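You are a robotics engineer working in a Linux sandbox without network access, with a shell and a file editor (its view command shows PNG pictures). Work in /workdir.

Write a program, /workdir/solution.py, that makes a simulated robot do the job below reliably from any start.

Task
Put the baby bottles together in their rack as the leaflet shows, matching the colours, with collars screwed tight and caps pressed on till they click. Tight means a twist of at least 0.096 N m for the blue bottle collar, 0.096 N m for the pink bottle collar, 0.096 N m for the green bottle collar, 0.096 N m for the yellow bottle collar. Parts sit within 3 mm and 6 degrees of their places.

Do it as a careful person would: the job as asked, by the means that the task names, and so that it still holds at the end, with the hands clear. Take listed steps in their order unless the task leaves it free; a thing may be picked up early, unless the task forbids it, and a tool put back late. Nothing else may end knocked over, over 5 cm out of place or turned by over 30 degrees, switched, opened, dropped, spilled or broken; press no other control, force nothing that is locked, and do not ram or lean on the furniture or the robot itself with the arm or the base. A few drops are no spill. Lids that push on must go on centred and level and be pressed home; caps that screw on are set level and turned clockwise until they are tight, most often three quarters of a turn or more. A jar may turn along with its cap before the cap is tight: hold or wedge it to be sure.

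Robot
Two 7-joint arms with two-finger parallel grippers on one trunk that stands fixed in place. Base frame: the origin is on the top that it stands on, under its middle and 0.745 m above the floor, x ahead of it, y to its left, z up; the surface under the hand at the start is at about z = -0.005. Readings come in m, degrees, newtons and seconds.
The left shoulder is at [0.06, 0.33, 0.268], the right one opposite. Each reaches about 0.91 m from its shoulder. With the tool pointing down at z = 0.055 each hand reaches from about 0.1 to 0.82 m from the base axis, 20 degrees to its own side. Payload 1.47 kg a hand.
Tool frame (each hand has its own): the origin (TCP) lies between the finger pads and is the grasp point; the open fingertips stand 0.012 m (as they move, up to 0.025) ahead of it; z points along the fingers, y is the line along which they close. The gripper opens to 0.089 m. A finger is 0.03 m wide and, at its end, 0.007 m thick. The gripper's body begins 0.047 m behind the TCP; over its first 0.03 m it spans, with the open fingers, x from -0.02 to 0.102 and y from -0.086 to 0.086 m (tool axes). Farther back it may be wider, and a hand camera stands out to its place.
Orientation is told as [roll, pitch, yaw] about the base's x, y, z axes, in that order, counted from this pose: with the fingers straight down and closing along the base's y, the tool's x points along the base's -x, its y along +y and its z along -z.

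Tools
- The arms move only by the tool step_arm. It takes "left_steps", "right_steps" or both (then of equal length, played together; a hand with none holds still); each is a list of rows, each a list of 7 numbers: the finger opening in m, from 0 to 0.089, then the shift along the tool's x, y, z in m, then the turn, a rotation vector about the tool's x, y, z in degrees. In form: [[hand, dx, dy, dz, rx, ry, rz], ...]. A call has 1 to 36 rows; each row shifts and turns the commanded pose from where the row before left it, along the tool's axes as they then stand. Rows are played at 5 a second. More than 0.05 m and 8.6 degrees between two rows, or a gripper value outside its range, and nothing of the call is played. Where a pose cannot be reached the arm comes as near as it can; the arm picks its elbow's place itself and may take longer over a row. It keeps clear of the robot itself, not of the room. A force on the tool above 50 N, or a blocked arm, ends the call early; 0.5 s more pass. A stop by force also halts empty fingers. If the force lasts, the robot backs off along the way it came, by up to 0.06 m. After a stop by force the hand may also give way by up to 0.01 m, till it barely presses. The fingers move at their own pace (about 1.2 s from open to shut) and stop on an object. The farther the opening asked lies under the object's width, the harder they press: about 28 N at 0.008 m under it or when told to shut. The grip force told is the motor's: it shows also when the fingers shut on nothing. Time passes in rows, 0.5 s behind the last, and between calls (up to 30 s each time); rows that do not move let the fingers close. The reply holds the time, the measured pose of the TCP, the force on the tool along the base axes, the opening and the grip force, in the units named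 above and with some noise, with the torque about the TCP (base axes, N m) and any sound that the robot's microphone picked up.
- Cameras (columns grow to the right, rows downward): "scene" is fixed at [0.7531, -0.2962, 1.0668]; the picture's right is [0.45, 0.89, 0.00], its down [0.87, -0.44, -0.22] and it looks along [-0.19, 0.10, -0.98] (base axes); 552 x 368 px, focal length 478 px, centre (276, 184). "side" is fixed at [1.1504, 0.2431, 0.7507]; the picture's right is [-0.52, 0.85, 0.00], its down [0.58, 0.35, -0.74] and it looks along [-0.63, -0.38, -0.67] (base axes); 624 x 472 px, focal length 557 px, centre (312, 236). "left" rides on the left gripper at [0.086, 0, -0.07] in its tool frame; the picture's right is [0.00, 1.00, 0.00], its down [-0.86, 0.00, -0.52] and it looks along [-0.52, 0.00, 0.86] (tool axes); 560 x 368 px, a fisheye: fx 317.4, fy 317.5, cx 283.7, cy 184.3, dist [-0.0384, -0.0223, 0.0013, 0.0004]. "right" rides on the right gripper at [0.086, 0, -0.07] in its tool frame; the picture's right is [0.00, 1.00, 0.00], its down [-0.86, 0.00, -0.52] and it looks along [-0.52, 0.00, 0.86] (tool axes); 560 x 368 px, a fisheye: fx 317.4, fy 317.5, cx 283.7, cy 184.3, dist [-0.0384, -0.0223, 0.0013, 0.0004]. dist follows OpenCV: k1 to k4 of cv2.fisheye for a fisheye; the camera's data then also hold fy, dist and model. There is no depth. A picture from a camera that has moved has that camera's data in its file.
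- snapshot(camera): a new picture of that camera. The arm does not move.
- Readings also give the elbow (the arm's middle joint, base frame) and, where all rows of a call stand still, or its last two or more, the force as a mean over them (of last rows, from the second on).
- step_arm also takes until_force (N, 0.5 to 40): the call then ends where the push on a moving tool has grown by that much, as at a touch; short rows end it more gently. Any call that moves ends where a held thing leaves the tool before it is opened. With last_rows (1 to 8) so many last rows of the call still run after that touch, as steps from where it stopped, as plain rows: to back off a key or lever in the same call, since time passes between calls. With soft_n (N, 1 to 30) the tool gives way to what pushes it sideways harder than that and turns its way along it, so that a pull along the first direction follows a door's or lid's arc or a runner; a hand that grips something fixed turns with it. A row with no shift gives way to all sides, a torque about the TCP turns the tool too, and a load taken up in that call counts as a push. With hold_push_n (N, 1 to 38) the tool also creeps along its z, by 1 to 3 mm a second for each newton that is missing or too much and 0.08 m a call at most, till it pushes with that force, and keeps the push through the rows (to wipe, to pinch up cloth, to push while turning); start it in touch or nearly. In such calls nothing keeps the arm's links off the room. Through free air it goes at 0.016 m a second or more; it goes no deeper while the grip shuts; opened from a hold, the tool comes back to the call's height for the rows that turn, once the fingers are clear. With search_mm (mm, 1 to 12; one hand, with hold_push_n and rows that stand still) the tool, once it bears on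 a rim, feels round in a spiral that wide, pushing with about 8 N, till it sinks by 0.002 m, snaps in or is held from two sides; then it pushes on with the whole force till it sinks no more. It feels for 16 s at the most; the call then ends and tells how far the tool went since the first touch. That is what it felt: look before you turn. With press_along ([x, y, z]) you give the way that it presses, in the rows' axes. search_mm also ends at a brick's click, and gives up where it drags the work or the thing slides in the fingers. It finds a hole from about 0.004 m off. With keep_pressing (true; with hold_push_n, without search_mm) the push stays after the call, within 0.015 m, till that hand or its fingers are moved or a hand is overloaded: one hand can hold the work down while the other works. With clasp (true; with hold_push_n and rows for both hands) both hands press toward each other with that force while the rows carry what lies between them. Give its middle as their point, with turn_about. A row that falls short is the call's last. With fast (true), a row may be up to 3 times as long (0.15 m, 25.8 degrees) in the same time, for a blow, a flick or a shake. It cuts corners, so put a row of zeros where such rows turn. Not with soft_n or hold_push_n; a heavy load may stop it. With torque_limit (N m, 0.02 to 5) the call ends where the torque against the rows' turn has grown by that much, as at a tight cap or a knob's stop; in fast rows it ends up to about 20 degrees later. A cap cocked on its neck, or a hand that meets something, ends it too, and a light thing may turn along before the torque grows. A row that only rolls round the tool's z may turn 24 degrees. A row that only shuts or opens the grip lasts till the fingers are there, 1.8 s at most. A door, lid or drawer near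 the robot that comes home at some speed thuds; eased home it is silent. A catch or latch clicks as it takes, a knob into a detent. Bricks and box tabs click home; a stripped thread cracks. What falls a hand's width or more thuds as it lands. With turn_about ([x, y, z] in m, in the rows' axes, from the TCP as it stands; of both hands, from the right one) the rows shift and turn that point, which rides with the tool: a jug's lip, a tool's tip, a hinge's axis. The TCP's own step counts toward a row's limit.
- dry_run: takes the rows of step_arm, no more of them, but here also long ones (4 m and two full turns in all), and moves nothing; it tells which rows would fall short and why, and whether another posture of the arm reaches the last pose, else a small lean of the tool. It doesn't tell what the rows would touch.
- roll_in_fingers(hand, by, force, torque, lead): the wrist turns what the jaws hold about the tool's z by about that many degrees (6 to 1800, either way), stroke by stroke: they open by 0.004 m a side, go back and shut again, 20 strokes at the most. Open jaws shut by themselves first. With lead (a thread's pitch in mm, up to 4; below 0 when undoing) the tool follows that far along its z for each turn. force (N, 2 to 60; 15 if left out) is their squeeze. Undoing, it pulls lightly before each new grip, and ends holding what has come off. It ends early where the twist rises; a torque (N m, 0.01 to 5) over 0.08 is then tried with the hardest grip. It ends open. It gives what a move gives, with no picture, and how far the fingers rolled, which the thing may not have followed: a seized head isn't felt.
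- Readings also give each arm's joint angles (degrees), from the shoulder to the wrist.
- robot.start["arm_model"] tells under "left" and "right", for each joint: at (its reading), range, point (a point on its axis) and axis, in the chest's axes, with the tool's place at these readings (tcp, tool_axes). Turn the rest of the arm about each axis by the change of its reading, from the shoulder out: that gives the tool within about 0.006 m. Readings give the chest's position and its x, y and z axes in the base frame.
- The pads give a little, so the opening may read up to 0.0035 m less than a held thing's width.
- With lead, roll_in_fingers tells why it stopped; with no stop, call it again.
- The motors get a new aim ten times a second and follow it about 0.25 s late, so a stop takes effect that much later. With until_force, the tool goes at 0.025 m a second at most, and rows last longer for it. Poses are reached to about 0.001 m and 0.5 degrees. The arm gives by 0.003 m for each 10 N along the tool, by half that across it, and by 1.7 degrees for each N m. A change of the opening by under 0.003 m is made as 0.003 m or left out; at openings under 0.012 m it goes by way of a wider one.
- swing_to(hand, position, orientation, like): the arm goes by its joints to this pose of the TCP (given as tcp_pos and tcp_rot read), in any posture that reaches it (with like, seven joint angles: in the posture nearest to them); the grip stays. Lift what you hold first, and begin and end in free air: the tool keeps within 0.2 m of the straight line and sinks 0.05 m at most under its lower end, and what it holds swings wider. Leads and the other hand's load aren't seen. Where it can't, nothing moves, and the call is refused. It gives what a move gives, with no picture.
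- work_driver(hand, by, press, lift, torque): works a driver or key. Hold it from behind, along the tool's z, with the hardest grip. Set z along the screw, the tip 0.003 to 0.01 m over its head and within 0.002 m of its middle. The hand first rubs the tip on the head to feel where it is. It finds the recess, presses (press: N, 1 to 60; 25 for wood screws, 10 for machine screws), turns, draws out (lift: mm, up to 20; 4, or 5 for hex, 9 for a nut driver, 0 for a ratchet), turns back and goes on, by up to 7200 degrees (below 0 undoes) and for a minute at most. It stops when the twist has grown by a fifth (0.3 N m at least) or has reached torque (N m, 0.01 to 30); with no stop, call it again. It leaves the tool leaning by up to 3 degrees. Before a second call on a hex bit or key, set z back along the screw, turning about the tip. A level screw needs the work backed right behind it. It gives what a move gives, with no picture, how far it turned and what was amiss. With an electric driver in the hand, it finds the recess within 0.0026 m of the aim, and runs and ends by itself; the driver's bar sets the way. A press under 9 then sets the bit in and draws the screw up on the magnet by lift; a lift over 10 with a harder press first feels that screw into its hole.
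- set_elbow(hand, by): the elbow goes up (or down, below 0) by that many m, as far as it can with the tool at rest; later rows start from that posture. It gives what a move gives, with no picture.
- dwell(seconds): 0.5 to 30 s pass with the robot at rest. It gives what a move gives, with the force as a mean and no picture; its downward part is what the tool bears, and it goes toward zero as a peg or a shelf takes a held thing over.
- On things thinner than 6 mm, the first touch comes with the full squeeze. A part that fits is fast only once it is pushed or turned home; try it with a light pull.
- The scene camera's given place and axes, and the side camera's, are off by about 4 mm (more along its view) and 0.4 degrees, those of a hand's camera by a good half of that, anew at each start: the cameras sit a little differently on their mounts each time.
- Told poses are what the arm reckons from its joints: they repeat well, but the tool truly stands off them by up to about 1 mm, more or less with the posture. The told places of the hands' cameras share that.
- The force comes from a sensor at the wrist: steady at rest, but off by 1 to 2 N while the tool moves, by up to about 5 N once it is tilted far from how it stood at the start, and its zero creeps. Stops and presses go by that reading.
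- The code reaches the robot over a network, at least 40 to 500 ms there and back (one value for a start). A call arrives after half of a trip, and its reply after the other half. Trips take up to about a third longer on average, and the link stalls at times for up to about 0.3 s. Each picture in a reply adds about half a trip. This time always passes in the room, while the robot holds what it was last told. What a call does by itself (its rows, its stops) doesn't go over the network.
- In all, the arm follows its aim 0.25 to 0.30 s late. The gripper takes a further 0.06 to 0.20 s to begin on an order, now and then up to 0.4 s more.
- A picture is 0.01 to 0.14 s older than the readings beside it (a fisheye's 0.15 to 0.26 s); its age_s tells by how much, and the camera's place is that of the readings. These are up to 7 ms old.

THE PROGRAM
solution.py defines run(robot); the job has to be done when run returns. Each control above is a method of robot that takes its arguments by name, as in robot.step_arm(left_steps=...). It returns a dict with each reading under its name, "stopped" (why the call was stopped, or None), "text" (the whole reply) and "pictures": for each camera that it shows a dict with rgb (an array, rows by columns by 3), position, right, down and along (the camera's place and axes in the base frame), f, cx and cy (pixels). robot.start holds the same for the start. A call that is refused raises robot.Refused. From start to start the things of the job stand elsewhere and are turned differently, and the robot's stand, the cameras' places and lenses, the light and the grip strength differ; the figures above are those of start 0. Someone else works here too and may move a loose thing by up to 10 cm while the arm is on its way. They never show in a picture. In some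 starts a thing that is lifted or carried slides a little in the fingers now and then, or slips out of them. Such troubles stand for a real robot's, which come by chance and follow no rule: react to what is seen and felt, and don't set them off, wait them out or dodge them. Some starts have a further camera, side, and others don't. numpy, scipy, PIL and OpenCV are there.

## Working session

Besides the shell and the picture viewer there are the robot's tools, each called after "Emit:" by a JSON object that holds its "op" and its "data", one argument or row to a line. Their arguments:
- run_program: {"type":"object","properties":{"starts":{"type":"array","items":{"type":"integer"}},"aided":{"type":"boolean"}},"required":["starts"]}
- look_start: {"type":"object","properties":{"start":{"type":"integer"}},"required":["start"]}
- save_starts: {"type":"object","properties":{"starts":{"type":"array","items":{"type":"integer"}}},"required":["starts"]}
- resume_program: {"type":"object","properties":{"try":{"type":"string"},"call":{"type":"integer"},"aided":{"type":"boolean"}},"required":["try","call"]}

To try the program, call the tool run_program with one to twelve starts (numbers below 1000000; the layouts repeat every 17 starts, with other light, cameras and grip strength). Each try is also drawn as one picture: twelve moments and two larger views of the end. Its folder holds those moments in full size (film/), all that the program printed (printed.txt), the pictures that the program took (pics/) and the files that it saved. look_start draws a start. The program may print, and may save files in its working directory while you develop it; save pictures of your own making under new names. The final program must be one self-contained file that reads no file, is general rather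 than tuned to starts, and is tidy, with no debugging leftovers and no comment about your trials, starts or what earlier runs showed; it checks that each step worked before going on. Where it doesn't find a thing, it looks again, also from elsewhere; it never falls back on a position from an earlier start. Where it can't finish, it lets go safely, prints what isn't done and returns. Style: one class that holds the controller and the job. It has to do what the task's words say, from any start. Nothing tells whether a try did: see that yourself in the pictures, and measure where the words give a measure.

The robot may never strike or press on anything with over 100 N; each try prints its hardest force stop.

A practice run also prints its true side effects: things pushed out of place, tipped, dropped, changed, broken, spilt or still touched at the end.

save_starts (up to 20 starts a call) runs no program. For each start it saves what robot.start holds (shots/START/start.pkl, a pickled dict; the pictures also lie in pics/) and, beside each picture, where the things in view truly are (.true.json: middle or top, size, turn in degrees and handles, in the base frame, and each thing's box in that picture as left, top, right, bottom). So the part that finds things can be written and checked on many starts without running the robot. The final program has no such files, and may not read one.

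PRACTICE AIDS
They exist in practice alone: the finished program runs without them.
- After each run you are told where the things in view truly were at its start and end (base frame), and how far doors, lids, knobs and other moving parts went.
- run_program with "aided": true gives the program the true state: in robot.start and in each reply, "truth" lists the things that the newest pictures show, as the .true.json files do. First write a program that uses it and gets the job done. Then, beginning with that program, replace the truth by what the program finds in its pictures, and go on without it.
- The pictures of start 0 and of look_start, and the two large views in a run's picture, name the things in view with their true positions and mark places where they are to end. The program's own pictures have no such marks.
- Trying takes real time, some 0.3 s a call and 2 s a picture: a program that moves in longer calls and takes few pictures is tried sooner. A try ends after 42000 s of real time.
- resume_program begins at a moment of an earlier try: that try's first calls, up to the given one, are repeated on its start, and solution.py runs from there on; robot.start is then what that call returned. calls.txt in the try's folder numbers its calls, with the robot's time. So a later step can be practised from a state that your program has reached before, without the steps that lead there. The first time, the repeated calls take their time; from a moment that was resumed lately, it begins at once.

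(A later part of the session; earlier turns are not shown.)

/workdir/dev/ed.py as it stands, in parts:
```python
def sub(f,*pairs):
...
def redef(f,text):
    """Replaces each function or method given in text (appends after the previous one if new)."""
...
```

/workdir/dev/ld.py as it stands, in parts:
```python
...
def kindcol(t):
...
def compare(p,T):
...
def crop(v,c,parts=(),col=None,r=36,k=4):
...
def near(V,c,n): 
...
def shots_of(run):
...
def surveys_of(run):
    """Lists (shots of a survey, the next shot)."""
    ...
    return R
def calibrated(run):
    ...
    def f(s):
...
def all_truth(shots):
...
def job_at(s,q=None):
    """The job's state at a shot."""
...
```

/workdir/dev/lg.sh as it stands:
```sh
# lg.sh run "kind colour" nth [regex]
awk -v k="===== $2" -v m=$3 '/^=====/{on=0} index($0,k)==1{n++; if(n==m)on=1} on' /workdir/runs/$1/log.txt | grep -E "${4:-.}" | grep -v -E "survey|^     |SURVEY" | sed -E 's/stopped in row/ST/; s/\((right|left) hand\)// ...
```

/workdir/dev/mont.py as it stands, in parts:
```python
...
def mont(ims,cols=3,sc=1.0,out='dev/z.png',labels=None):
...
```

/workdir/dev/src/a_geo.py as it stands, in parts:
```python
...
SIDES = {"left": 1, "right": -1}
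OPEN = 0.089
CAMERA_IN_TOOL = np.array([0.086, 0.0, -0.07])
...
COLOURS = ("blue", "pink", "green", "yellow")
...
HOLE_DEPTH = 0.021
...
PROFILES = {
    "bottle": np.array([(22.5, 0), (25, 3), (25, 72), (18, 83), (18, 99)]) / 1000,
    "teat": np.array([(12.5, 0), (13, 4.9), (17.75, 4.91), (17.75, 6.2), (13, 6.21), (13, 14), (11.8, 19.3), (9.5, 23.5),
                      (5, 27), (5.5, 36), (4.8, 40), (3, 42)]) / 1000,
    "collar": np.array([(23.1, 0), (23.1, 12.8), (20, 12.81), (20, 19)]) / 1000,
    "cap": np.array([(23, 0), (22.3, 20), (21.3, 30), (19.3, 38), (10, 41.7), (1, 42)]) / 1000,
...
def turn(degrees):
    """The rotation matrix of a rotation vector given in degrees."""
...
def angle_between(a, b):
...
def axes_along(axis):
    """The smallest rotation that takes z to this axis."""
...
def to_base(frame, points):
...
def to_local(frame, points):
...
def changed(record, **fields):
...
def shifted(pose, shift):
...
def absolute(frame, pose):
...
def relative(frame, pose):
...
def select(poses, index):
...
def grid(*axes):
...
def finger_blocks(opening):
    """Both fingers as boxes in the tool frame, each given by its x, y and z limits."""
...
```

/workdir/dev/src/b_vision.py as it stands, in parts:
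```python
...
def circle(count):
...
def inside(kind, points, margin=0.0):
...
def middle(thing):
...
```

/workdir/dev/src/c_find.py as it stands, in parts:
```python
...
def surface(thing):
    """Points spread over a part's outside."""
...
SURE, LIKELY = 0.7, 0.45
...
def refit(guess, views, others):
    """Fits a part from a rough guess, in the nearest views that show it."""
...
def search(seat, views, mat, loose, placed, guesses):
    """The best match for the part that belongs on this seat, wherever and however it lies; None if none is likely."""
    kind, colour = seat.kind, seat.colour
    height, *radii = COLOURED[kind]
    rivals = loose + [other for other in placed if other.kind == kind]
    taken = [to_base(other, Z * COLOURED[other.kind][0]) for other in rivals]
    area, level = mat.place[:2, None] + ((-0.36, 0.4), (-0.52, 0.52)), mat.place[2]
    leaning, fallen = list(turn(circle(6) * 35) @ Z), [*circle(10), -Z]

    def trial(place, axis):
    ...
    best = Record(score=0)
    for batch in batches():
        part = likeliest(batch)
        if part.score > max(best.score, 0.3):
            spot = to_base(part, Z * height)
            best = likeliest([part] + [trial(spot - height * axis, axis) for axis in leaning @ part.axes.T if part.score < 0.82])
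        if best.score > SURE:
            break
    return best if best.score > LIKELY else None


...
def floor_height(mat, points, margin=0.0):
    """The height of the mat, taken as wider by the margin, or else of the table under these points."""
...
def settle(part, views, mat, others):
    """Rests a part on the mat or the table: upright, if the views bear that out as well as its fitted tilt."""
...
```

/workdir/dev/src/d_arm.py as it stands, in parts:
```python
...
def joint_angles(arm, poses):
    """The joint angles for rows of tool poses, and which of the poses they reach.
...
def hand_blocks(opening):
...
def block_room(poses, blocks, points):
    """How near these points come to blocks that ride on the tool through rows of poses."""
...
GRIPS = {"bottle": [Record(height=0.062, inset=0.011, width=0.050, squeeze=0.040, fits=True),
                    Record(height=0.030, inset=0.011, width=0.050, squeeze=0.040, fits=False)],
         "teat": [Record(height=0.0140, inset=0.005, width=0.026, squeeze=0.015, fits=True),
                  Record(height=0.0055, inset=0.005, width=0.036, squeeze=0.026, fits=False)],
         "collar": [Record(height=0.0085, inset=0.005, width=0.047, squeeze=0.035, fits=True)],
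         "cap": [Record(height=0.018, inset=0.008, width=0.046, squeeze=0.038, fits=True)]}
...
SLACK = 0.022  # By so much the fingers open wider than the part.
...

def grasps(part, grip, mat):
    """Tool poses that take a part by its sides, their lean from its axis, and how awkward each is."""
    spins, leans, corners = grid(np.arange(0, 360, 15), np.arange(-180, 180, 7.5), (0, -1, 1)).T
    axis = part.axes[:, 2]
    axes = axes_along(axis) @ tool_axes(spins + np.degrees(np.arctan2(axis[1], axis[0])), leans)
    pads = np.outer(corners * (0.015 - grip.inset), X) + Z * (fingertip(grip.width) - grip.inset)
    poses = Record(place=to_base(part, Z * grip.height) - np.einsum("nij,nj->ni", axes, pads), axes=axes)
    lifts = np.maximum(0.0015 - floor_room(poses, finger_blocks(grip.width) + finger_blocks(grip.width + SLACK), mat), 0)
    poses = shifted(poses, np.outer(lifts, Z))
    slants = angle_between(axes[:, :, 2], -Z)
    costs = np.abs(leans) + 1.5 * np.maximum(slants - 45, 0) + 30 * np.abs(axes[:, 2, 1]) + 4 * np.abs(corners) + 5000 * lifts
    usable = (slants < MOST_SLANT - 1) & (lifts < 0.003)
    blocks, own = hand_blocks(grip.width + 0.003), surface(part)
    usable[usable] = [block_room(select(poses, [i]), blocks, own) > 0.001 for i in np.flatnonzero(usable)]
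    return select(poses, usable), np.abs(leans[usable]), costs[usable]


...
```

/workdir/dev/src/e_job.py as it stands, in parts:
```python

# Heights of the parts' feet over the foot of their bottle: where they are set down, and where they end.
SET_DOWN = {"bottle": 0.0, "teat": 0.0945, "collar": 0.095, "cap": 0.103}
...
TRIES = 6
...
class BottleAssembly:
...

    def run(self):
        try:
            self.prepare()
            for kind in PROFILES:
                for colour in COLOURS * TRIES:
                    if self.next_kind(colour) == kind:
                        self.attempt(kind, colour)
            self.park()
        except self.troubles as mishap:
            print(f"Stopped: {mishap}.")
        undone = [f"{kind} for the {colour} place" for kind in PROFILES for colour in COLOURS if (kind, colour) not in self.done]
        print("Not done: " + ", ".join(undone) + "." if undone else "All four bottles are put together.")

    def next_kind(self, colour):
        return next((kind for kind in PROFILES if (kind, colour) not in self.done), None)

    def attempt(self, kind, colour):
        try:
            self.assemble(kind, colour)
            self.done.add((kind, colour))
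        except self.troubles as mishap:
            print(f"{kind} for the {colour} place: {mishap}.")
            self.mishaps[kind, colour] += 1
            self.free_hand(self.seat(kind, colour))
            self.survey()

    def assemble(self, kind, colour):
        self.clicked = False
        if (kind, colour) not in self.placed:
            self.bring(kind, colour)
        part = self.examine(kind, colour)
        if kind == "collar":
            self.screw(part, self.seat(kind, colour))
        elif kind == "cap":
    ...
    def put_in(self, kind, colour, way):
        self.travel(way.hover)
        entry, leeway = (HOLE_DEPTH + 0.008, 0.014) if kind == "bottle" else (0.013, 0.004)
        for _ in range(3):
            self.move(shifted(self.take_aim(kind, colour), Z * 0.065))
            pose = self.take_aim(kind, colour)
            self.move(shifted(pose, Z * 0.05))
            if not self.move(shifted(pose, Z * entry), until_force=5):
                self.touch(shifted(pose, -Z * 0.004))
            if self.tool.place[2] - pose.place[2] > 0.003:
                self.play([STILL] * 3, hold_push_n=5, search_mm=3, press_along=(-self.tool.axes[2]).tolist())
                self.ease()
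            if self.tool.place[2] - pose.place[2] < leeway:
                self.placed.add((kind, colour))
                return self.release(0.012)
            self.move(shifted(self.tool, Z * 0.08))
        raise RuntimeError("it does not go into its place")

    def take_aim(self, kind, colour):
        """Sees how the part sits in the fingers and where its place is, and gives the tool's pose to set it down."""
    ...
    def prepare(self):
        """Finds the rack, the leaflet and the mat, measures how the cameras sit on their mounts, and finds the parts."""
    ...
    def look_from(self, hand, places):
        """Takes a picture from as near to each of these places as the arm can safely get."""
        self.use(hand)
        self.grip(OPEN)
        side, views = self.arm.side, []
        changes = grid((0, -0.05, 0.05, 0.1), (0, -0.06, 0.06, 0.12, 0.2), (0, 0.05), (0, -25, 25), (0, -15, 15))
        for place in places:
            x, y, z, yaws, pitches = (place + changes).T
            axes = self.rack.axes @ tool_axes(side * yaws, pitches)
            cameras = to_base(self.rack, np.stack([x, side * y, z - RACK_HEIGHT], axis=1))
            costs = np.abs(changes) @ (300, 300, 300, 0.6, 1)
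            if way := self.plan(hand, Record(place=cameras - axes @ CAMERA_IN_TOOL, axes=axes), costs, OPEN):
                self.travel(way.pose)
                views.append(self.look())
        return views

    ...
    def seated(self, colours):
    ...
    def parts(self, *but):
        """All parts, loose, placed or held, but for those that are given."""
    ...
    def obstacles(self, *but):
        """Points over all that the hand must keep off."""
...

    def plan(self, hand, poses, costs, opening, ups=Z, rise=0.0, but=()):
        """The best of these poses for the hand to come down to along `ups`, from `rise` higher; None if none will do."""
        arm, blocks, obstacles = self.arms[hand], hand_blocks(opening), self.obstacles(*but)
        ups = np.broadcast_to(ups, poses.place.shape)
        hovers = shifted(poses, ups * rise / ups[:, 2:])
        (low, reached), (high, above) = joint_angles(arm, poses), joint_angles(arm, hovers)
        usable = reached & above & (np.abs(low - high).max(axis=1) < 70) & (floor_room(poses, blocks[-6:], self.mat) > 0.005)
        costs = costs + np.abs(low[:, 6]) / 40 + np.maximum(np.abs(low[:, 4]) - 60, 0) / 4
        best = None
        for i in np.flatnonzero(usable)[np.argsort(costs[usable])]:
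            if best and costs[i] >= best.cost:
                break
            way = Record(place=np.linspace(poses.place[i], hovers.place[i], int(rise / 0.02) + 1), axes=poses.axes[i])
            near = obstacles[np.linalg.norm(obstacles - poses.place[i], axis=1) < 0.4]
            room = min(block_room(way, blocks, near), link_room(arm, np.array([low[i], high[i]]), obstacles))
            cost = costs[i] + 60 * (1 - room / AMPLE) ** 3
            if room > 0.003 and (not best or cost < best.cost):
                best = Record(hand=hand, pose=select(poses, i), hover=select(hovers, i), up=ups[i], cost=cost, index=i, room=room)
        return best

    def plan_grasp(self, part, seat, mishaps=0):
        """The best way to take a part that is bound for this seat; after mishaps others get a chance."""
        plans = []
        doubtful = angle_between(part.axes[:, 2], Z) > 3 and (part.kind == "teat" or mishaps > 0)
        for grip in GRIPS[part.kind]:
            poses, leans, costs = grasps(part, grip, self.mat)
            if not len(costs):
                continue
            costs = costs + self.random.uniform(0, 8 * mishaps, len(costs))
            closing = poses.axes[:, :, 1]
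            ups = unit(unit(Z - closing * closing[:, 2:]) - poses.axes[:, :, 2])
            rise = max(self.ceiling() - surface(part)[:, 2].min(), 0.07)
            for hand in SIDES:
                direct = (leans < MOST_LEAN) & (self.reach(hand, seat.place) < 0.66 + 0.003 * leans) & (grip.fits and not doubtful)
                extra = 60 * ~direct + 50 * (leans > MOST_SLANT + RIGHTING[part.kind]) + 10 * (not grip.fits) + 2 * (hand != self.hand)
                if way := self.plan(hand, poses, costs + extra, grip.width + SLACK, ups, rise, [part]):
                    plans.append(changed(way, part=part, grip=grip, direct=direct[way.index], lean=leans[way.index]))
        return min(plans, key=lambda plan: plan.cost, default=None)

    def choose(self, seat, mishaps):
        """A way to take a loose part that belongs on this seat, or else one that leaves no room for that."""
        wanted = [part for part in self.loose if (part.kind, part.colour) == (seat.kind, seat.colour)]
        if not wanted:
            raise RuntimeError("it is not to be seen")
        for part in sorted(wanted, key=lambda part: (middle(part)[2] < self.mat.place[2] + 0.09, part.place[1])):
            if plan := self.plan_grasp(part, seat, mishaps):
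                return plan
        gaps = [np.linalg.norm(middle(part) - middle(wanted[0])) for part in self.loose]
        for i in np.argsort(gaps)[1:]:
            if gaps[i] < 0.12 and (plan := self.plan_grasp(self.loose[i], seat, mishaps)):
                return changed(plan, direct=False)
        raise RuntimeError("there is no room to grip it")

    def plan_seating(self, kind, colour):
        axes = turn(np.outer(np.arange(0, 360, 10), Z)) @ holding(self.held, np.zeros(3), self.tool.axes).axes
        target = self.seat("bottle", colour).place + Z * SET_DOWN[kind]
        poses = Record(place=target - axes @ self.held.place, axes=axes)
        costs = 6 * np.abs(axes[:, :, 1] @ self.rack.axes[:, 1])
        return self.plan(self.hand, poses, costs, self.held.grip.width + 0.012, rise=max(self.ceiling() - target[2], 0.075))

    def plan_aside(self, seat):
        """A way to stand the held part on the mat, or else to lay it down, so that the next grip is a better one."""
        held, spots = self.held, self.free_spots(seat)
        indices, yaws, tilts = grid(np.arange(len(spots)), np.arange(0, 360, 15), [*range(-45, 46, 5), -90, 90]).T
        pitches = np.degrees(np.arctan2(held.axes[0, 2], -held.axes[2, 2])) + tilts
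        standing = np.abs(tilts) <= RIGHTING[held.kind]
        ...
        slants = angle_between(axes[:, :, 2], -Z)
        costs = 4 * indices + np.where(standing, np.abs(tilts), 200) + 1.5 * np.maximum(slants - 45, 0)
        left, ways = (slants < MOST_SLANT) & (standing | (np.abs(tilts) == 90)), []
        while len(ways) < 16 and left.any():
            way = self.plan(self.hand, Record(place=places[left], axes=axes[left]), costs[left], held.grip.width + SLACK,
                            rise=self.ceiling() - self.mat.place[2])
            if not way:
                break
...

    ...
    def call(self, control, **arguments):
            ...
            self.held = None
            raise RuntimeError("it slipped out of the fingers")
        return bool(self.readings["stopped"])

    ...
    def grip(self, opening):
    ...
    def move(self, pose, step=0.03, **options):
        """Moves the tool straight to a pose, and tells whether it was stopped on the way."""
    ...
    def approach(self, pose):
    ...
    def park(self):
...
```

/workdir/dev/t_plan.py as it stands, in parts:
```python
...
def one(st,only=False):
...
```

View /workdir/dev/z.png

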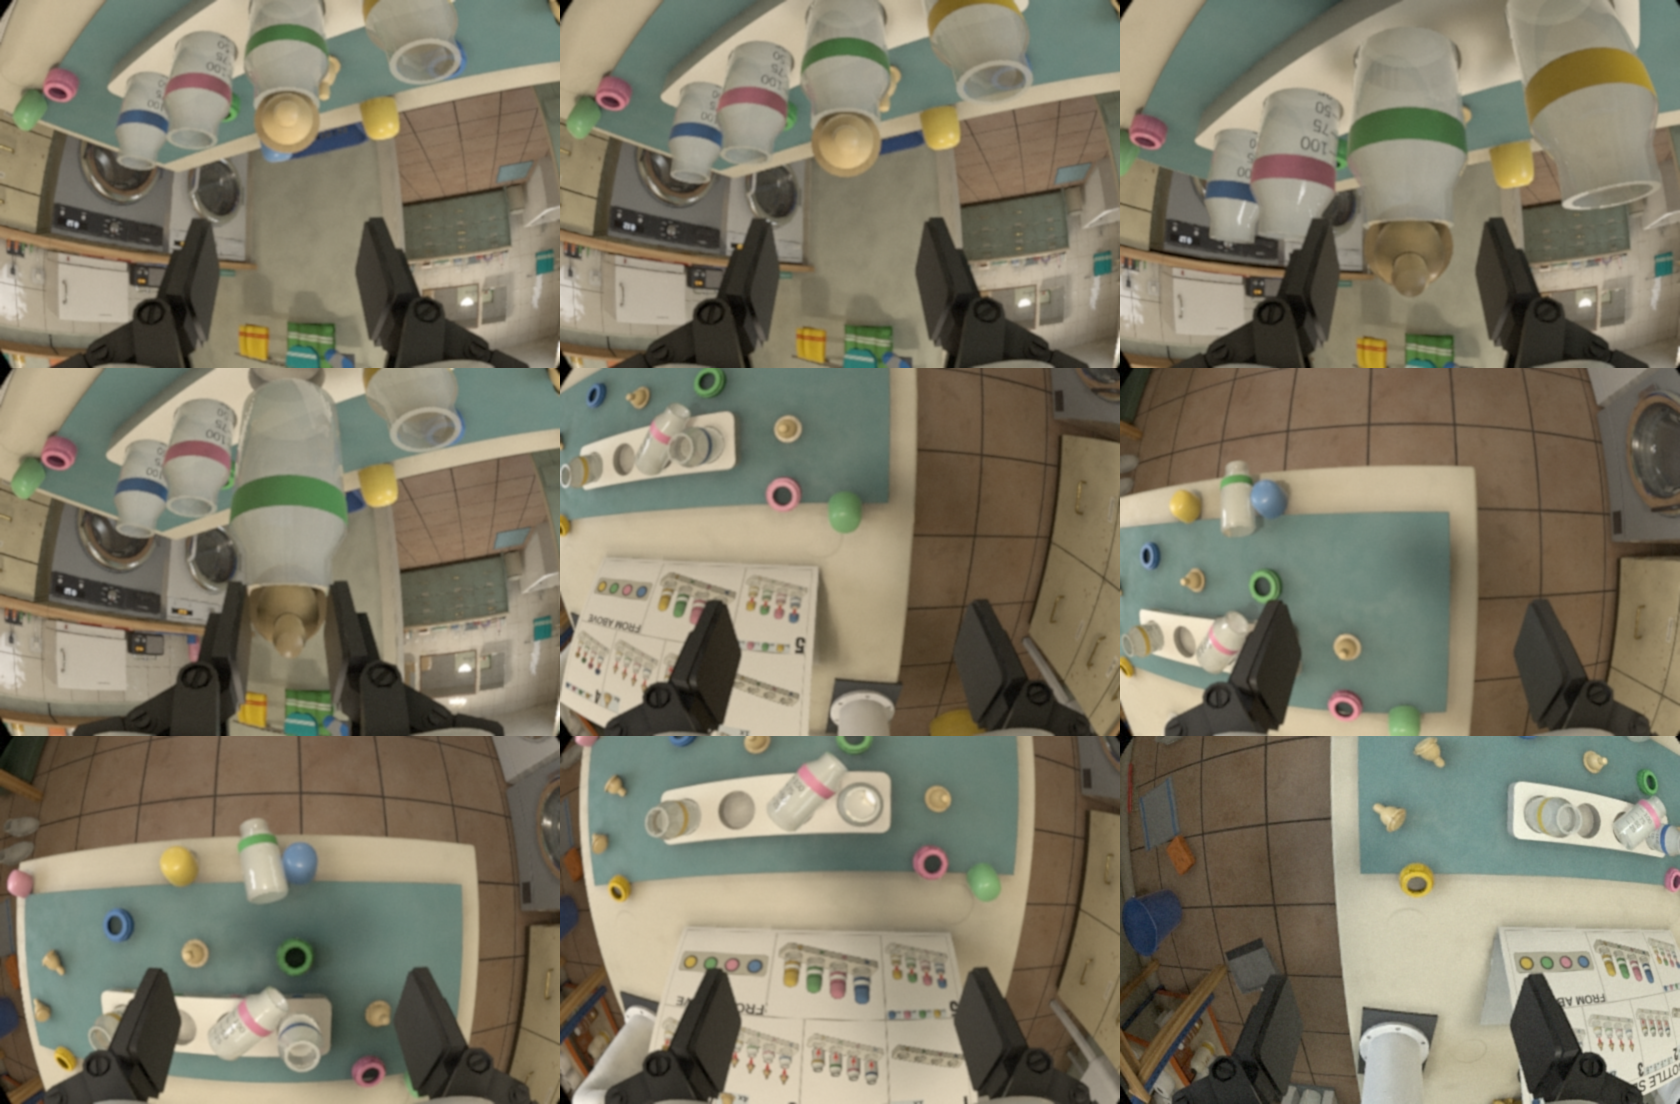

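```bash
cd /workdir && export OMP_NUM_THREADS=1 OPENBLAS_NUM_THREADS=1 && mkdir -p dev/bak && cp -r dev/src dev/bak/src_021 && cat > dev/a.py <<'E'
exec(open('dev/ed.py').read())
redef('e','''
    def run(self):
        try:
            self.prepare()
            while step := self.next_step():
                self.attempt(*step)
            self.park()
        except self.troubles as mishap:
            print(f"Stopped: {mishap}.")
        undone = [f"{kind} for the {colour} place" for kind, colour in STEPS if (kind, colour) not in self.done]
        print("Not done: " + ", ".join(undone) + "." if undone else "All four bottles are put together.")

    def next_step(self):
        """The leaflet's first open step; one that keeps failing waits for the others, which may make room for it."""
        due = {colour: (kind, colour) for kind, colour in reversed(STEPS) if (kind, colour) not in self.done}
        steps = [step for step in STEPS if step in due.values() and self.mishaps[step] < TRIES]
        return min(steps, key=lambda step: self.mishaps[step] >= TRIES - 2, default=None)

    def find_parts(self, views):
        """Lists the loose parts, the surest first so that no doubtful find takes their place; tells if all are there."""
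        earlier, self.loose = self.loose, []
        placed, seats = self.parts(), [self.seat(*step) for step in STEPS if step not in self.placed]
        seats.sort(key=lambda seat: seat.kind == "teat")
        for least in (SURE, LIKELY):
            for seat in seats:
                guesses = [part for part in earlier if (part.kind, part.colour) == (seat.kind, seat.colour)]
                part = search(seat, views, self.mat, self.loose, placed, guesses)
                seat.score = part.score
                if part.score > least:
                    self.loose.append(settle(part, views, self.mat, self.parts()))
            seats = sorted((seat for seat in seats if seat.score <= least), key=lambda seat: -seat.score)
        return not seats
''')
sub('e','''    def next_kind(self, colour):
        return next((kind for kind in PROFILES if (kind, colour) not in self.done), None)

''','',
'''# Heights of the parts' feet''','''STEPS = [(kind, colour) for kind in PROFILES for colour in COLOURS]
# Heights of the parts' feet''',
'''        entry, leeway = (HOLE_DEPTH + 0.008, 0.014) if kind == "bottle" else (0.013, 0.004)
''','''        entry = HOLE_DEPTH + 0.008 if kind == "bottle" else 0.013
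''','pose.place[2] < leeway','pose.place[2] < 0.004',
'self.move(shifted(self.take_aim(kind, colour), Z * 0.065))','self.approach(shifted(self.take_aim(kind, colour), Z * 0.065))')
sub('c','''however it lies; None if none is likely."""''','''however it lies."""''','    return best if best.score > LIKELY else None\n','    return best\n')
E
python dev/a.py; cat dev/t_surv.py; cat dev/t_plan.py
```

```text
exec(open('dev/ld.py').read())
from multiprocessing import Pool
import time
cv2.setNumThreads(1)
def one(a):
    run,i=a;shots,nx=surveys_of(run)[i];f=calibrated(run);V=[f(s) for s in shots];j=job_at(nx);j.held=None;j.loose=[];T=all_truth(shots);t0=time.time();ok=j.find_parts(V);o=[];R=[]
    for p in j.loose:
        t,e,a=compare(p,T);R.append((p.kind,np.linalg.norm(e),abs(a),p.score))
        if np.linalg.norm(e)>3 or abs(a)>5 or p.score<.6: o.append(f'{p.colour} {p.kind} tilt {t and t["tilt"]} e {np.round(e).astype(int).tolist()} {a:.0f} s {p.score:.2f}')
    return f'{run} {nx.n} {"" if ok else "MISSING"} {time.time()-t0:.0f}s '+' | '.join(o) if o or not ok else '',R
if __name__=='__main__':
    A=[]
    for o,R in Pool(2).imap(one,[(r,i) for r in sys.argv[2:] for i in range(len(surveys_of(r)))[::int(sys.argv[1])]]):
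        A+=R
        if o: print(o,flush=True)
    for k in PROFILES:
        a=np.array([r[1:] for r in A if r[0]==k]);print(k,len(a),'mean err,tilt,score',a.mean(0).round(2))
exec(open('dev/ld.py').read())
import time
from multiprocessing import Pool
cv2.setNumThreads(1)
LAY=pickle.load(open('dev/layouts.pkl','rb'))
def one(st,only=False):
    s=start_of(st);j=BottleAssembly(Record(start=s,Refused=Exception));L=LAY[st];j.rack=L['rack'];j.leaflet=L['leaflet'];t0=time.time()
    j.rack.place[2]=RACK_HEIGHT+max(t['foot_top_z'][0] for t in L['truth'] if t['tilt']==0)
    j.mat=Record(place=j.rack.place-Z*RACK_HEIGHT,axes=j.rack.axes,limits=np.array([[-.09,.186],[-.357,.357]]))
    for a in j.arms.values(): a.least_turn=least_turn(a,j.leaflet)
    for t in L['truth']:
        k,c=kindcol(t);l=to_local(j.mat,np.array(t['centre']));d=np.abs(j.mat.limits-l[:2,None]);i,sg=np.unravel_index(d.argmin(),(2,2));out=j.mat.axes[:,i]*(2*sg-1) if t['tilt']<45 else -j.mat.axes[:,0]
        ax=np.cos(np.radians(t['tilt']))*Z+np.sin(np.radians(t['tilt']))*out;j.loose.append(Record(kind=k,colour=c,place=t['centre']-ax*PROFILES[k][-1,1]/2,axes=axes_along(ax)))
    if only: return j
    o=f'{st} least {[int(a.least_turn) for a in j.arms.values()]}'
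    for k in PROFILES:
        for c in COLOURS:
            try:
                for it in range(4):
                    p=j.choose(j.seat(k,c),0);j.hand=p.hand;j.loose=[q for q in j.loose if q is not p.part];j.held=in_fingers(relative(p.pose,p.part),p.grip)
                    lean=angle_between(p.part.axes[:,2],-p.pose.axes[:,2]);w=j.plan_seating(k,c) if p.direct else None
                    if lean>16 or p.room<.008 or not w: o+=f' | {c[0]}{k[:3]} L{lean:.0f} r{p.room*1000:.0f}'
                    if w: break
                    w=j.plan_aside(j.seat(k,c));q=let_go(absolute(w.pose,j.held),j.mat);tl=angle_between(q.axes[:,2],Z);o+=f' {"NOSEAT " if p.direct else ""}aside t{tl:.0f} r{w.room*1000:.0f}';j.loose.append(q);j.held=None
                j.placed.add((k,c))
            except RuntimeError as e: o+=f' | {c} {k} FAIL {e}'
            j.held=None
    return o+f' [{time.time()-t0:.0f}s]'
if __name__=='__main__':
    for o in Pool(2).imap(one,map(int,sys.argv[1:]) if sys.argv[1:] else range(17)): print(o,flush=True)
```

```bash
cd /workdir && export OMP_NUM_THREADS=1 OPENBLAS_NUM_THREADS=1 && for r in 9 14 8 10; do echo "## $r"; grep -E "=====|MISHAP" runs/021_start$r/log.txt | sed 's/===== //; s/MISHAP/ !/' | tr '\n' ';' | sed 's/it slipped out of the fingers/slip/g; s/there is no room to/NR/g; s/it is not to be seen/unseen/g; s/ call / /g'; echo; done
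cat > dev/a.py <<'E'
exec(open('dev/ld.py').read())
ims=[]
for run in ('021_start9','021_start14','021_start12'):
    shots,nx=surveys_of(run)[-1]
    S=shots_of(run); shots=[s for s in S if s.where.endswith('look_from')][-8:]
    j=job_at(shots[-1]);f=calibrated(run);V=[f(s) for s in shots];T=all_truth(shots)
    print(run,[(p.kind,p.colour,np.round(to_local(j.rack,middle(p))*1000).tolist(),round(angle_between(p.axes[:,2],Z)),compare(p,T)[1].round().tolist()) for p in j.loose if p.kind=='teat' or run[-2:]=='12' and p.colour=='blue'])
    p=[p for p in j.loose if (p.kind=='teat' if run[-2:]!='12' else p.colour=='blue')][0]
    for v in near(V,middle(p),3): ims.append(crop(v,middle(p),[p],r=60,k=3))
mont(ims,3)
E
python dev/a.py
```

```text
## 9
bottle blue 89; ! slip;bottle pink 170;bottle green 204;bottle yellow 236;bottle blue 271;teat blue 303;teat pink 382; ! slip;teat green 425; ! slip;teat yellow 468; ! NR set it down;teat pink 522;teat green 696;teat yellow 729; ! NR grip it;teat yellow 757; ! NR grip it;teat yellow 782; ! NR grip it;teat yellow 807; ! NR grip it;teat yellow 832; ! NR grip it;collar blue 857; ! slip;collar pink 900;collar green 967;collar blue 1045;cap blue 1113; ! slip;cap pink 1156; ! slip;cap green 1199; ! slip;cap blue 1242;cap pink 1331;cap green 1372;
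## 14
bottle blue 52;bottle pink 83;bottle green 116; ! slip;bottle yellow 207; ! the bottle is no longer where it was;bottle green 505;bottle yellow 638;teat blue 719;teat pink 752;teat green 783; ! slip;teat yellow 826; ! slip;teat green 869;teat yellow 1057; ! NR grip it;teat yellow 1084; ! NR grip it;teat yellow 1109; ! NR grip it;teat yellow 1134; ! NR grip it;teat yellow 1159; ! NR grip it;collar blue 1184;collar pink 1255;collar green 1319;cap blue 1386; ! slip;cap pink 1466; ! slip;cap green 1547; ! slip;cap blue 1628; ! unseen;cap pink 1690; ! it turned in the fingers;cap green 1872;cap blue 1997; ! unseen;cap pink 2061;cap blue 2101; ! unseen;cap blue 2165; ! unseen;cap blue 2227; ! unseen;
## 8
bottle blue 52;bottle pink 84;bottle green 117; ! slip;bottle yellow 160;bottle green 337; ! it is no longer where it was;bottle green 368;teat blue 494;teat pink 575;teat green 606; ! slip;teat yellow 649; ! slip;teat green 693;teat yellow 724;collar blue 755;collar pink 824; ! slip;collar green 867;collar yellow 934;collar pink 1013;cap blue 1091;cap pink 1131;cap green 1174; ! slip;cap yellow 1256; ! slip;cap green 1337; ! unseen;cap yellow 1399; ! found no grip that fits its place;cap green 1739; ! unseen;cap yellow 1801; ! found no grip that fits its place;cap green 2066; ! unseen;cap yellow 2128; ! it is no longer where it was;cap green 2210; ! unseen;cap yellow 2272; ! it does not go into its place;cap green 2572; ! unseen;cap yellow 2634; ! found no grip that fits its place;
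## 10
bottle blue 52;bottle pink 83;bottle green 116;bottle yellow 147;teat blue 180; ! slip;teat pink 260; ! slip;teat green 340;teat yellow 455; ! slip;teat blue 535;teat pink 566;teat yellow 597; ! unseen;teat yellow 662; ! unseen;teat yellow 724; ! unseen;teat yellow 786; ! unseen;teat yellow 848; ! unseen;collar blue 910; ! slip;collar pink 990;collar green 1055;collar blue 1120;cap blue 1186;cap pink 1225; ! slip;cap green 1307;cap pink 1348; ! unseen;cap pink 1412; ! unseen;cap pink 1474; ! unseen;cap pink 1536; ! unseen;cap pink 1598; ! unseen;
021_start9 [('teat', 'tan', [27.0, 3.0, 20.0], 4, [0.0, 1.0, -2.0])]
021_start14 [('teat', 'tan', [72.0, -18.0, -14.0], 110, [-0.0, 1.0, 0.0])]
021_start12 [('cap', 'blue', [209.0, -119.0, -10.0], 12, [-1.0, -0.0, -0.0]), ('teat', 'tan', [69.0, 263.0, -15.0], 111, [-0.0, -0.0, 1.0]), ('teat', 'tan', [-12.0, 322.0, -14.0], 113, [-0.0, -0.0, 1.0])]
```

View /workdir/dev/z.png

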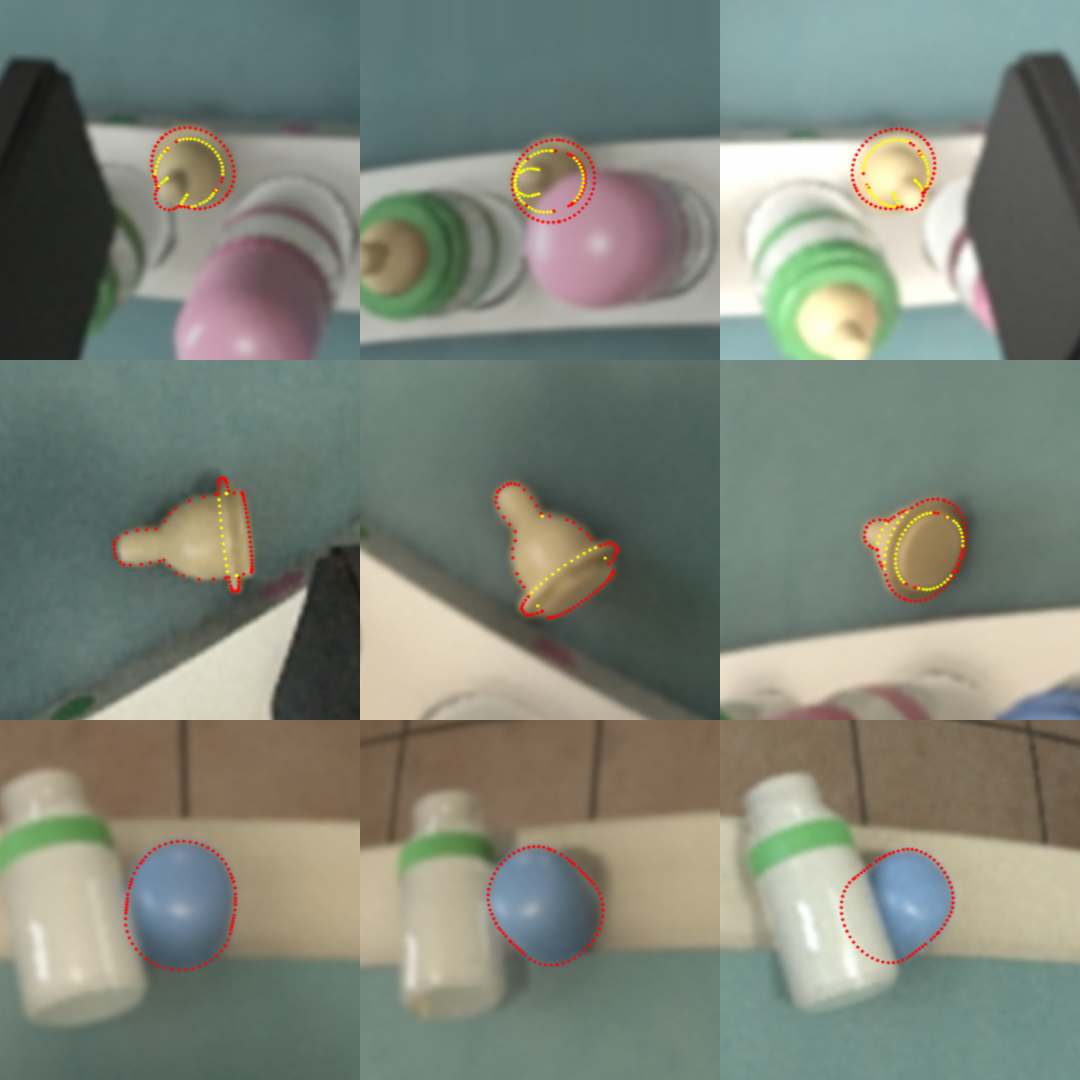

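```bash
cd /workdir && export OMP_NUM_THREADS=1 OPENBLAS_NUM_THREADS=1 && cat > dev/a.py <<'E'
exec(open('dev/ed.py').read())
sub('e','def plan(self, hand, poses, costs, opening, ups=Z, rise=0.0, but=()):','def plan(self, hand, poses, costs, blocks, ups=Z, rise=0.0, but=()):',
'arm, blocks, obstacles = self.arms[hand], hand_blocks(opening), self.obstacles(*but)','arm, obstacles = self.arms[hand], self.obstacles(*but)',
'''            if way := self.plan(hand, Record(place=cameras - axes @ CAMERA_IN_TOOL, axes=axes), costs, OPEN):''','''            if way := self.plan(hand, Record(place=cameras - axes @ CAMERA_IN_TOOL, axes=axes), costs, hand_blocks(OPEN)):''',
'''            for hand in SIDES:
                direct''','''            blocks = np.vstack([finger_blocks(grip.width), hand_blocks(grip.width + SLACK)])
            for hand in SIDES:
                direct''','costs + extra, grip.width + SLACK, ups','costs + extra, blocks, ups',
'''        return self.plan(self.hand, poses, costs, self.held.grip.width + 0.012, rise=''','''        blocks = hand_blocks(self.held.grip.width + 0.012)
        return self.plan(self.hand, poses, costs, blocks, rise=''',
'''costs[left], held.grip.width + SLACK,
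                            rise''','''costs[left],
                            hand_blocks(held.grip.width + SLACK), rise''',
'[*range(-45, 46, 5), -90, 90]','[*range(-45, 46, 5), -90, 90, -120, 120]',
'np.where(standing, np.abs(tilts), 200)','np.abs(tilts) + 110 * ~standing','(np.abs(tilts) == 90)','(np.abs(tilts) >= 90)')
E
python dev/a.py; cat > dev/t_map.py <<'E'
exec(open('dev/t_plan.py').read().split("if __name__")[0])
def place_part(j,kind,x,y,tilt,yaw):
    ax=j.rack.axes@turn(Z*yaw)@turn(Y*tilt)@Z;p=Record(kind=kind,colour='tan' if kind=='teat' else 'green',place=np.zeros(3),axes=axes_along(ax),score=1)
    p=shifted(p,to_base(j.mat,np.array([x,y,0]))-middle(p));S=surface(p);p=shifted(p,-Z*np.min(S[:,2]-floor_height(j.mat,S)))
    l=to_local(j.rack,surface(p))
    return None if ((l[:,0]>-.036)&(l[:,0]<.042)&(np.abs(l[:,1])<.1575)&(l[:,2]<0)).any() else p
def row(a):
    st,kind,tilt,x,y=a;j=one(st,True);K=list(PROFILES);j.placed={(k,c) for k,c in STEPS[:STEPS.index((kind,'green'))]};o=''
    for yaw in (range(0,360,30) if 0<tilt<180 else [0]):
        p=place_part(j,kind,x,y,tilt,yaw)
        if not p: o+=' ';continue
        j.loose=[p]
        try: w=j.choose(j.seat(kind,'green'),0);o+=str(GRIPS[kind].index(w.grip))
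        except RuntimeError: o+='X'
    return o
if __name__=='__main__':
    st=int(sys.argv[1]);P=Pool(2)
    for kt in sys.argv[2:]:
        kind,tilt=kt.split(':');print(kt)
        for x in (-.11,-.085,-.07,-.06,.065,.075,.09,.2,.24):
            t0=time.time();print(f'{x:6}','|'.join(P.map(row,[(st,kind,int(tilt),x,y) for y in (-.1,-.02,.06,.13)])),f'{time.time()-t0:.0f}s',flush=True)
E
timeout 570 python dev/t_map.py 14 teat:111 teat:0 cap:90 cap:180 collar:180
```

```text
teat:111
 -0.11 XXXX11X11XXX|XXXX111111X1|111111111111|111111111111 27s
-0.085 X110011X1111|111001110111|111010100011|111100000111 34s
 -0.07 X11X0X100X11|111X0X100111|111100100111|111100100111 51s
 -0.06 X1XXX   XXX1|111XX   XX11|111XX   XX11|111XX   XX11 46s
 0.065    X11111X  |   X11111X  |   X11111X  |   X11111X   29s
 0.075 000111111100|100111111100|100111111101|000111111100 33s
  0.09 111111111111|111111111110|111111111111|111111111111 17s
   0.2 111111111110|111111111110|101111011110|101111011111 8s
  0.24 111111111111|111111111111|111111111111|111111111111 8s
teat:0
 -0.11 0|0|0|0 5s
-0.085 0|0|0|0 8s
 -0.07 0|0|0|0 19s
 -0.06 X|0|0|0 20s
 0.065 0|0|0|0 12s
 0.075 0|0|0|0 7s
  0.09 0|0|0|0 2s
   0.2 0|0|0|0 1s
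  0.24 0|0|0|0 2s
cap:90
 -0.11 XXXXX0XXXXXX|XX0X00X00XXX|000000000000|000000000000 49s
-0.085 XX0X00XX0X00|000000000000|000000000000|000000000000 69s
 -0.07 XXXXX0XX0XX0|000XX0X00X00|000X00000000|000000000000 109s
```

```bash
cd /workdir && export OMP_NUM_THREADS=1 OPENBLAS_NUM_THREADS=1 && cat > dev/a.py <<'E'
exec(open('dev/ld.py').read())
import time
S=shots_of('021_start14')
s=[s for s in S if s.n>1084][0];j=job_at(s)
p=[p for p in j.loose if p.kind=='teat'][0]
print([(q.kind,q.colour,np.round(to_local(j.rack,middle(q))*1000).tolist()) for q in j.loose], j.rack.axes.T@p.axes[:,2],j.rack.place,surface(p)[:,2].min()-j.mat.place[2])
t=time.time();print(j.plan_grasp(p,j.seat('teat','yellow')),time.time()-t)
for g in GRIPS['teat']:
    poses,leans,costs=grasps(p,g,j.mat);O=j.obstacles(p);O=O[np.linalg.norm(O-p.place,axis=1)<.3]
    for sl in (SLACK,.008):
        r=np.array([block_room(select(poses,[i]),hand_blocks(g.width+sl),O) for i in range(len(costs))])
        ok=joint_angles(j.arms['left'],poses)[1]|joint_angles(j.arms['right'],poses)[1]
        print(len(costs),ok.sum(),(r>.003).sum(),((r>.003)&ok).sum(),r[ok].max(initial=0))
for yaw in (-45,-30,-15,15,30,45):
    c=Record(place=to_base(p,Z*.0055),axes=np.eye(3));q=absolute(changed(c,axes=turn(Z*yaw)),relative(c,p));L=j.loose;j.loose=[x for x in L if x is not p]+[q]
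    w=j.plan_grasp(q,j.seat('teat','yellow'));print(yaw,w and (w.room,w.cost));j.loose=L
E
python dev/a.py
```

```text
[('collar', 'blue', [138.0, 162.0, -17.0]), ('collar', 'pink', [208.0, -93.0, -21.0]), ('collar', 'green', [22.0, -205.0, -17.0]), ('collar', 'yellow', [238.0, 7.0, -26.0]), ('cap', 'blue', [220.0, -220.0, -14.0]), ('cap', 'pink', [65.0, 279.0, -5.0]), ('cap', 'green', [-22.0, -327.0, -5.0]), ('cap', 'yellow', [192.0, 301.0, -5.0]), ('teat', 'tan', [73.0, -17.0, -14.0])] [ 0.3263  0.883  -0.3374] [0.4965 0.0002 0.0305] 1.36496561869634e-06
None 3.7980520725250244
4 4 0 0 0.0
4 4 4 4 0.00398853042599618
204 204 0 0 0.0007029505324310584
204 204 12 12 0.005222108960170087
-45 (np.float64(0.00550875598644237), np.float64(183.2290695345365))
-30 (np.float64(0.01667803027569698), np.float64(160.49582851614144))
-15 (np.float64(0.006382667968741999), np.float64(176.86676906164922))
15 None
30 None
45 None
```

```bash
cd /workdir && export OMP_NUM_THREADS=1 OPENBLAS_NUM_THREADS=1 && cat > dev/a.py <<'E'
exec(open('dev/ed.py').read())
sub('d','def grasps(part, grip, mat):','def grasps(part, grip, mat, skew):',
'''and how awkward each is."""
    spins, leans, corners = grid(np.arange(0, 360, 15), np.arange(-180, 180, 7.5), (0, -1, 1)).T
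    axis = part.axes[:, 2]
''','''and how awkward each is.

    With a skew, the closing fingers are to turn the part on the spot by so many degrees.
    """
    spins, leans, corners = grid(np.arange(0, 360, 15), np.arange(-180, 180, 7.5), (0, -1, 1)).T
    axis = turn(Z * skew) @ part.axes[:, 2]
    part = changed(part, place=to_base(part, Z * grip.height) - axis * grip.height, axes=axes_along(axis))
''')
sub('e','def plan_grasp(self, part, seat, mishaps=0):','def plan_grasp(self, part, seat, mishaps=0, skew=0):',
'(part.kind == "teat" or mishaps > 0)','(part.kind == "teat" or mishaps > 0 or skew != 0)','grasps(part, grip, self.mat)','grasps(part, grip, self.mat, skew)')
redef('e','''
    def choose(self, seat, mishaps):
        """A way to take a loose part that belongs on this seat, or else one that is in the way."""
        wanted = [part for part in self.loose if (part.kind, part.colour) == (seat.kind, seat.colour)]
        if not wanted:
            raise RuntimeError("it is not to be seen")
        wanted.sort(key=lambda part: (middle(part)[2] < self.mat.place[2] + 0.09, part.place[1]))
        on_seat = [part for part in self.loose if inside(seat.kind, to_local(seat, surface(part)), 0.003).any()]
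        firsts = on_seat or wanted
        gaps = [np.linalg.norm(middle(part) - middle(firsts[0])) for part in self.loose]
        neighbours = [self.loose[i] for i in np.argsort(gaps)[1:] if gaps[i] < 0.12]
        for parts, skew in ((firsts, 0), (firsts, 25), (firsts, -25), (neighbours, 0)):
            for part in parts:
                if plan := self.plan_grasp(part, seat, mishaps, skew):
                    return changed(plan, direct=plan.direct and any(part is other for other in wanted))
        raise RuntimeError("there is no room to grip it")
''')
E
python dev/a.py; W=150 sh dev/lg.sh 021_start8 "cap yellow" 2 "PLAN|=> follow|touch|pick.grip.*[0-9][0-9]\.[0-9] q" | awk '/=> follow/{l=$0;next} {if(l)print l; l=""; print}'
```

```text
PLAN left cap yellow [.5587 .2593 .0386] tilt 7.3 score .82 ERR [ 0.7 -0.7 11.6] truetilt 180 yaw -159.0 lean 0 cost 64 room .0180 direct False
 => follow cap yellow [.559 .2587 .0371] tilt 4.0 score .47 ERR [ 1. -1.3 10.1] truetilt 180 yaw -159.0
1417 put_aside.touch.move l [.5445 .2442 .0511] [0.0 18.6 164.9] F [-0.9 0.3 1.9] Tz .02 w .0433 9.1 ST 10 : F changed by as much as was asked
PLAN left cap yellow [.5552 .2392 .0381] tilt 7.1 score .80 ERR [ 0.2 -0.8 11.1] truetilt 180 yaw 94.0 lean 0 cost 64 room .0180 direct False
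 => follow cap yellow [.5556 .2388 .0376] tilt 3.3 score .51 ERR [ 0.6 -1.2 10.6] truetilt 180 yaw 94.0
1494 pick.grip l [.5555 .2363 .0499] [-2.0 6.9 -86.8] F [-0.5 0.3 2.3] Tz .01 w .0433 10.3 
1501 put_aside.touch.move l [.5448 .2445 .0509] [0.0 19.3 165.1] F [-0.2 -0.1 1.4] Tz .01 w .0433 9.9 ST 10 : F changed by as much as was asked
PLAN left cap yellow [.5554 .2391 .0367] tilt 8.1 score .75 ERR [ 0.4 -0.9 9.7] truetilt 180 yaw -15.0 lean 0 cost 64 room .0180 direct False
 => follow cap yellow [.5545 .2407 .0311] tilt 15.3 score .48 ERR [-0.5 0.7 4.1] truetilt 180 yaw -15.0
1586 put_aside.touch.move l [.5498 .2428 .0455] [0.2 7.7 165.2] F [-0.1 0.1 0.9] Tz .01 w .0426 9.2 ST 12 : F changed by as much as was asked
PLAN left cap yellow [.5569 .2381 .0375] tilt 7.8 score .77 ERR [-0.1 -0.9 10.5] truetilt 180 yaw 29.0 lean 0 cost 64 room .0180 direct False
 => follow cap yellow [.5555 .2401 .0304] tilt 13.9 score .51 ERR [-1.5 1.1 3.4] truetilt 180 yaw 29.0
PLAN left cap yellow [.5555 .2401 .0304] tilt 13.9 score .51 ERR [-1.5 1.1 3.4] truetilt 180 yaw 29.0 lean 0 cost 61 room .0180 direct False
 => follow cap yellow [.555 .2448 .0256] tilt 0.0 score .63 ERR [-2. 5.8 -1.4] truetilt 180 yaw 29.0
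PLAN left cap yellow [.555 .2448 .0256] tilt 0.0 score .63 ERR [-2. 5.8 -1.4] truetilt 180 yaw 29.0 lean 0 cost 1 room .0180 direct True
 => follow cap yellow [.5528 .2392 .0256] tilt 0.0 score .70 ERR [-4.2 0.2 -1.4] truetilt 180 yaw 29.0
PLAN left cap yellow [.5528 .2392 .0256] tilt 0.0 score .70 ERR [-4.2 0.2 -1.4] truetilt 180 yaw 29.0 lean 0 cost 4 room .0180 direct True
```

```bash
cd /workdir && export OMP_NUM_THREADS=1 OPENBLAS_NUM_THREADS=1 && cat > dev/a.py <<'E'
exec(open('dev/ld.py').read())
import os
L=[]
for d in sorted(glob.glob('runs/02[01]_*')+glob.glob('runs/019_*')):
    run=os.path.basename(d)
    if not os.path.exists(d+'/meta.pkl'): continue
    S=shots_of(run);cur=[];seen=set()
    groups=[]
    for s in S:
        if s.where.endswith('look_from') and (not cur or cur[-1].job==s.job and len(cur)<8): cur.append(s)
        else:
            if len(cur)==8: groups.append(cur)
            cur=[]
    for g in groups:
        for t in all_truth(g):
            if t['name'].split()[-1] in('cap','collar') and t['tilt']>33:
                key=(t['name'],round(t['tilt']/10))
                if key not in seen: seen.add(key);print(run,g[0].n,t['name'],t['centre'],t['tilt'])
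E
python dev/a.py
```

```text
021_start10 1248 pink bottle cap [0.982, 0.36, -0.727] 95
021_start24 781 yellow bottle collar [0.539, 0.062, 0.023] 38
021_start24 1563 green bottle cap [0.511, -0.31, 0.024] 123
021_start32 983 green bottle cap [0.553, -0.093, 0.028] 95
021_start32 1200 green bottle cap [0.558, -0.3, 0.028] 92
021_start5 1041 blue bottle cap [0.685, -0.365, 0.02] 91
021_start5 1275 blue bottle cap [0.537, -0.312, 0.029] 180
021_start5 2377 blue bottle cap [0.516, -0.302, 0.03] 95
021_start5 2837 green bottle cap [0.54, -0.272, 0.03] 95
021_start5 2918 yellow bottle cap [0.713, -0.015, 0.021] 95
021_start8 1197 green bottle cap [1.292, -0.291, -0.721] 95
021_start8 1278 yellow bottle cap [0.558, 0.26, 0.027] 180
021_start9 1220 green bottle cap [0.54, -0.31, 0.031] 95
```

```bash
cd /workdir && export OMP_NUM_THREADS=1 OPENBLAS_NUM_THREADS=1 && cat >> dev/ld.py <<'E'
def survey_at(run,n,count=8):
    S=[s for s in shots_of(run) if s.n>=n and s.where.endswith('look_from')][:count];f=calibrated(run);j=job_at(S[-1]);j.held=None
    return j,[f(s) for s in S],all_truth(S)
E
cat > dev/a.py <<'E'
exec(open('dev/ld.py').read())
ims=[]
for run,n,name in (('021_start8',1278,'yellow bottle cap'),('021_start5',1275,'blue bottle cap'),('021_start24',781,'yellow bottle collar'),('021_start24',1563,'green bottle cap')):
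    j,V,T=survey_at(run,n);t=[t for t in T if t['name']==name][0];k,c=kindcol(t);h=PROFILES[k][-1,1]/2;R=[]
    for ax in [Z,-Z,*circle(10),*(turn(circle(6)*35)@Z)]:
        p=refit(Record(kind=k,colour=c,place=t['centre']-h*ax,axes=axes_along(ax)),V,j.seated(COLOURS));R.append(p)
    R.sort(key=lambda p:-p.score)
    print(run,name,t['tilt'],[(round(p.score,2),round(angle_between(p.axes[:,2],Z)),compare(p,T)[1].round().tolist(),round((surface(p)[:,2].min()-j.mat.place[2])*1000)) for p in R[:5]])
    for v in near(V,t['centre'],5): ims.append(crop(v,t['centre'],[R[0]],r=40,k=3))
    while len(ims)%5: ims.append(ims[0]*0)
mont(ims,5)
E
python dev/a.py
```

```text
021_start8 yellow bottle cap 180 [(0.77, 172, [-1.0, 2.0, -6.0], -6), (0.74, 10, [0.0, -1.0, 9.0], 7), (0.73, 11, [-0.0, -1.0, 9.0], 6), (0.73, 11, [-0.0, -1.0, 9.0], 6), (0.72, 11, [-0.0, -1.0, 9.0], 6)]
021_start5 blue bottle cap 180 [(0.78, 5, [0.0, 0.0, 10.0], 8), (0.77, 177, [0.0, 1.0, -3.0], -3), (0.77, 5, [0.0, 0.0, 10.0], 8), (0.72, 2, [0.0, 0.0, 11.0], 10), (0.71, 2, [0.0, 1.0, 11.0], 11)]
021_start24 yellow bottle collar 38 [(0.93, 39, [-0.0, 1.0, 1.0], 0), (0.93, 39, [-0.0, 1.0, 1.0], 0), (0.92, 39, [-0.0, 2.0, 1.0], 0), (0.92, 39, [-0.0, 1.0, 1.0], 1), (0.92, 39, [-0.0, 2.0, 1.0], 0)]
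021_start24 green bottle cap 123 [(0.87, 123, [1.0, 2.0, 0.0], -3), (0.85, 123, [1.0, 2.0, 0.0], -3), (0.73, 57, [-2.0, 7.0, 0.0], -8), (0.72, 58, [-2.0, 7.0, 1.0], -8), (0.72, 58, [-2.0, 7.0, 1.0], -8)]
```

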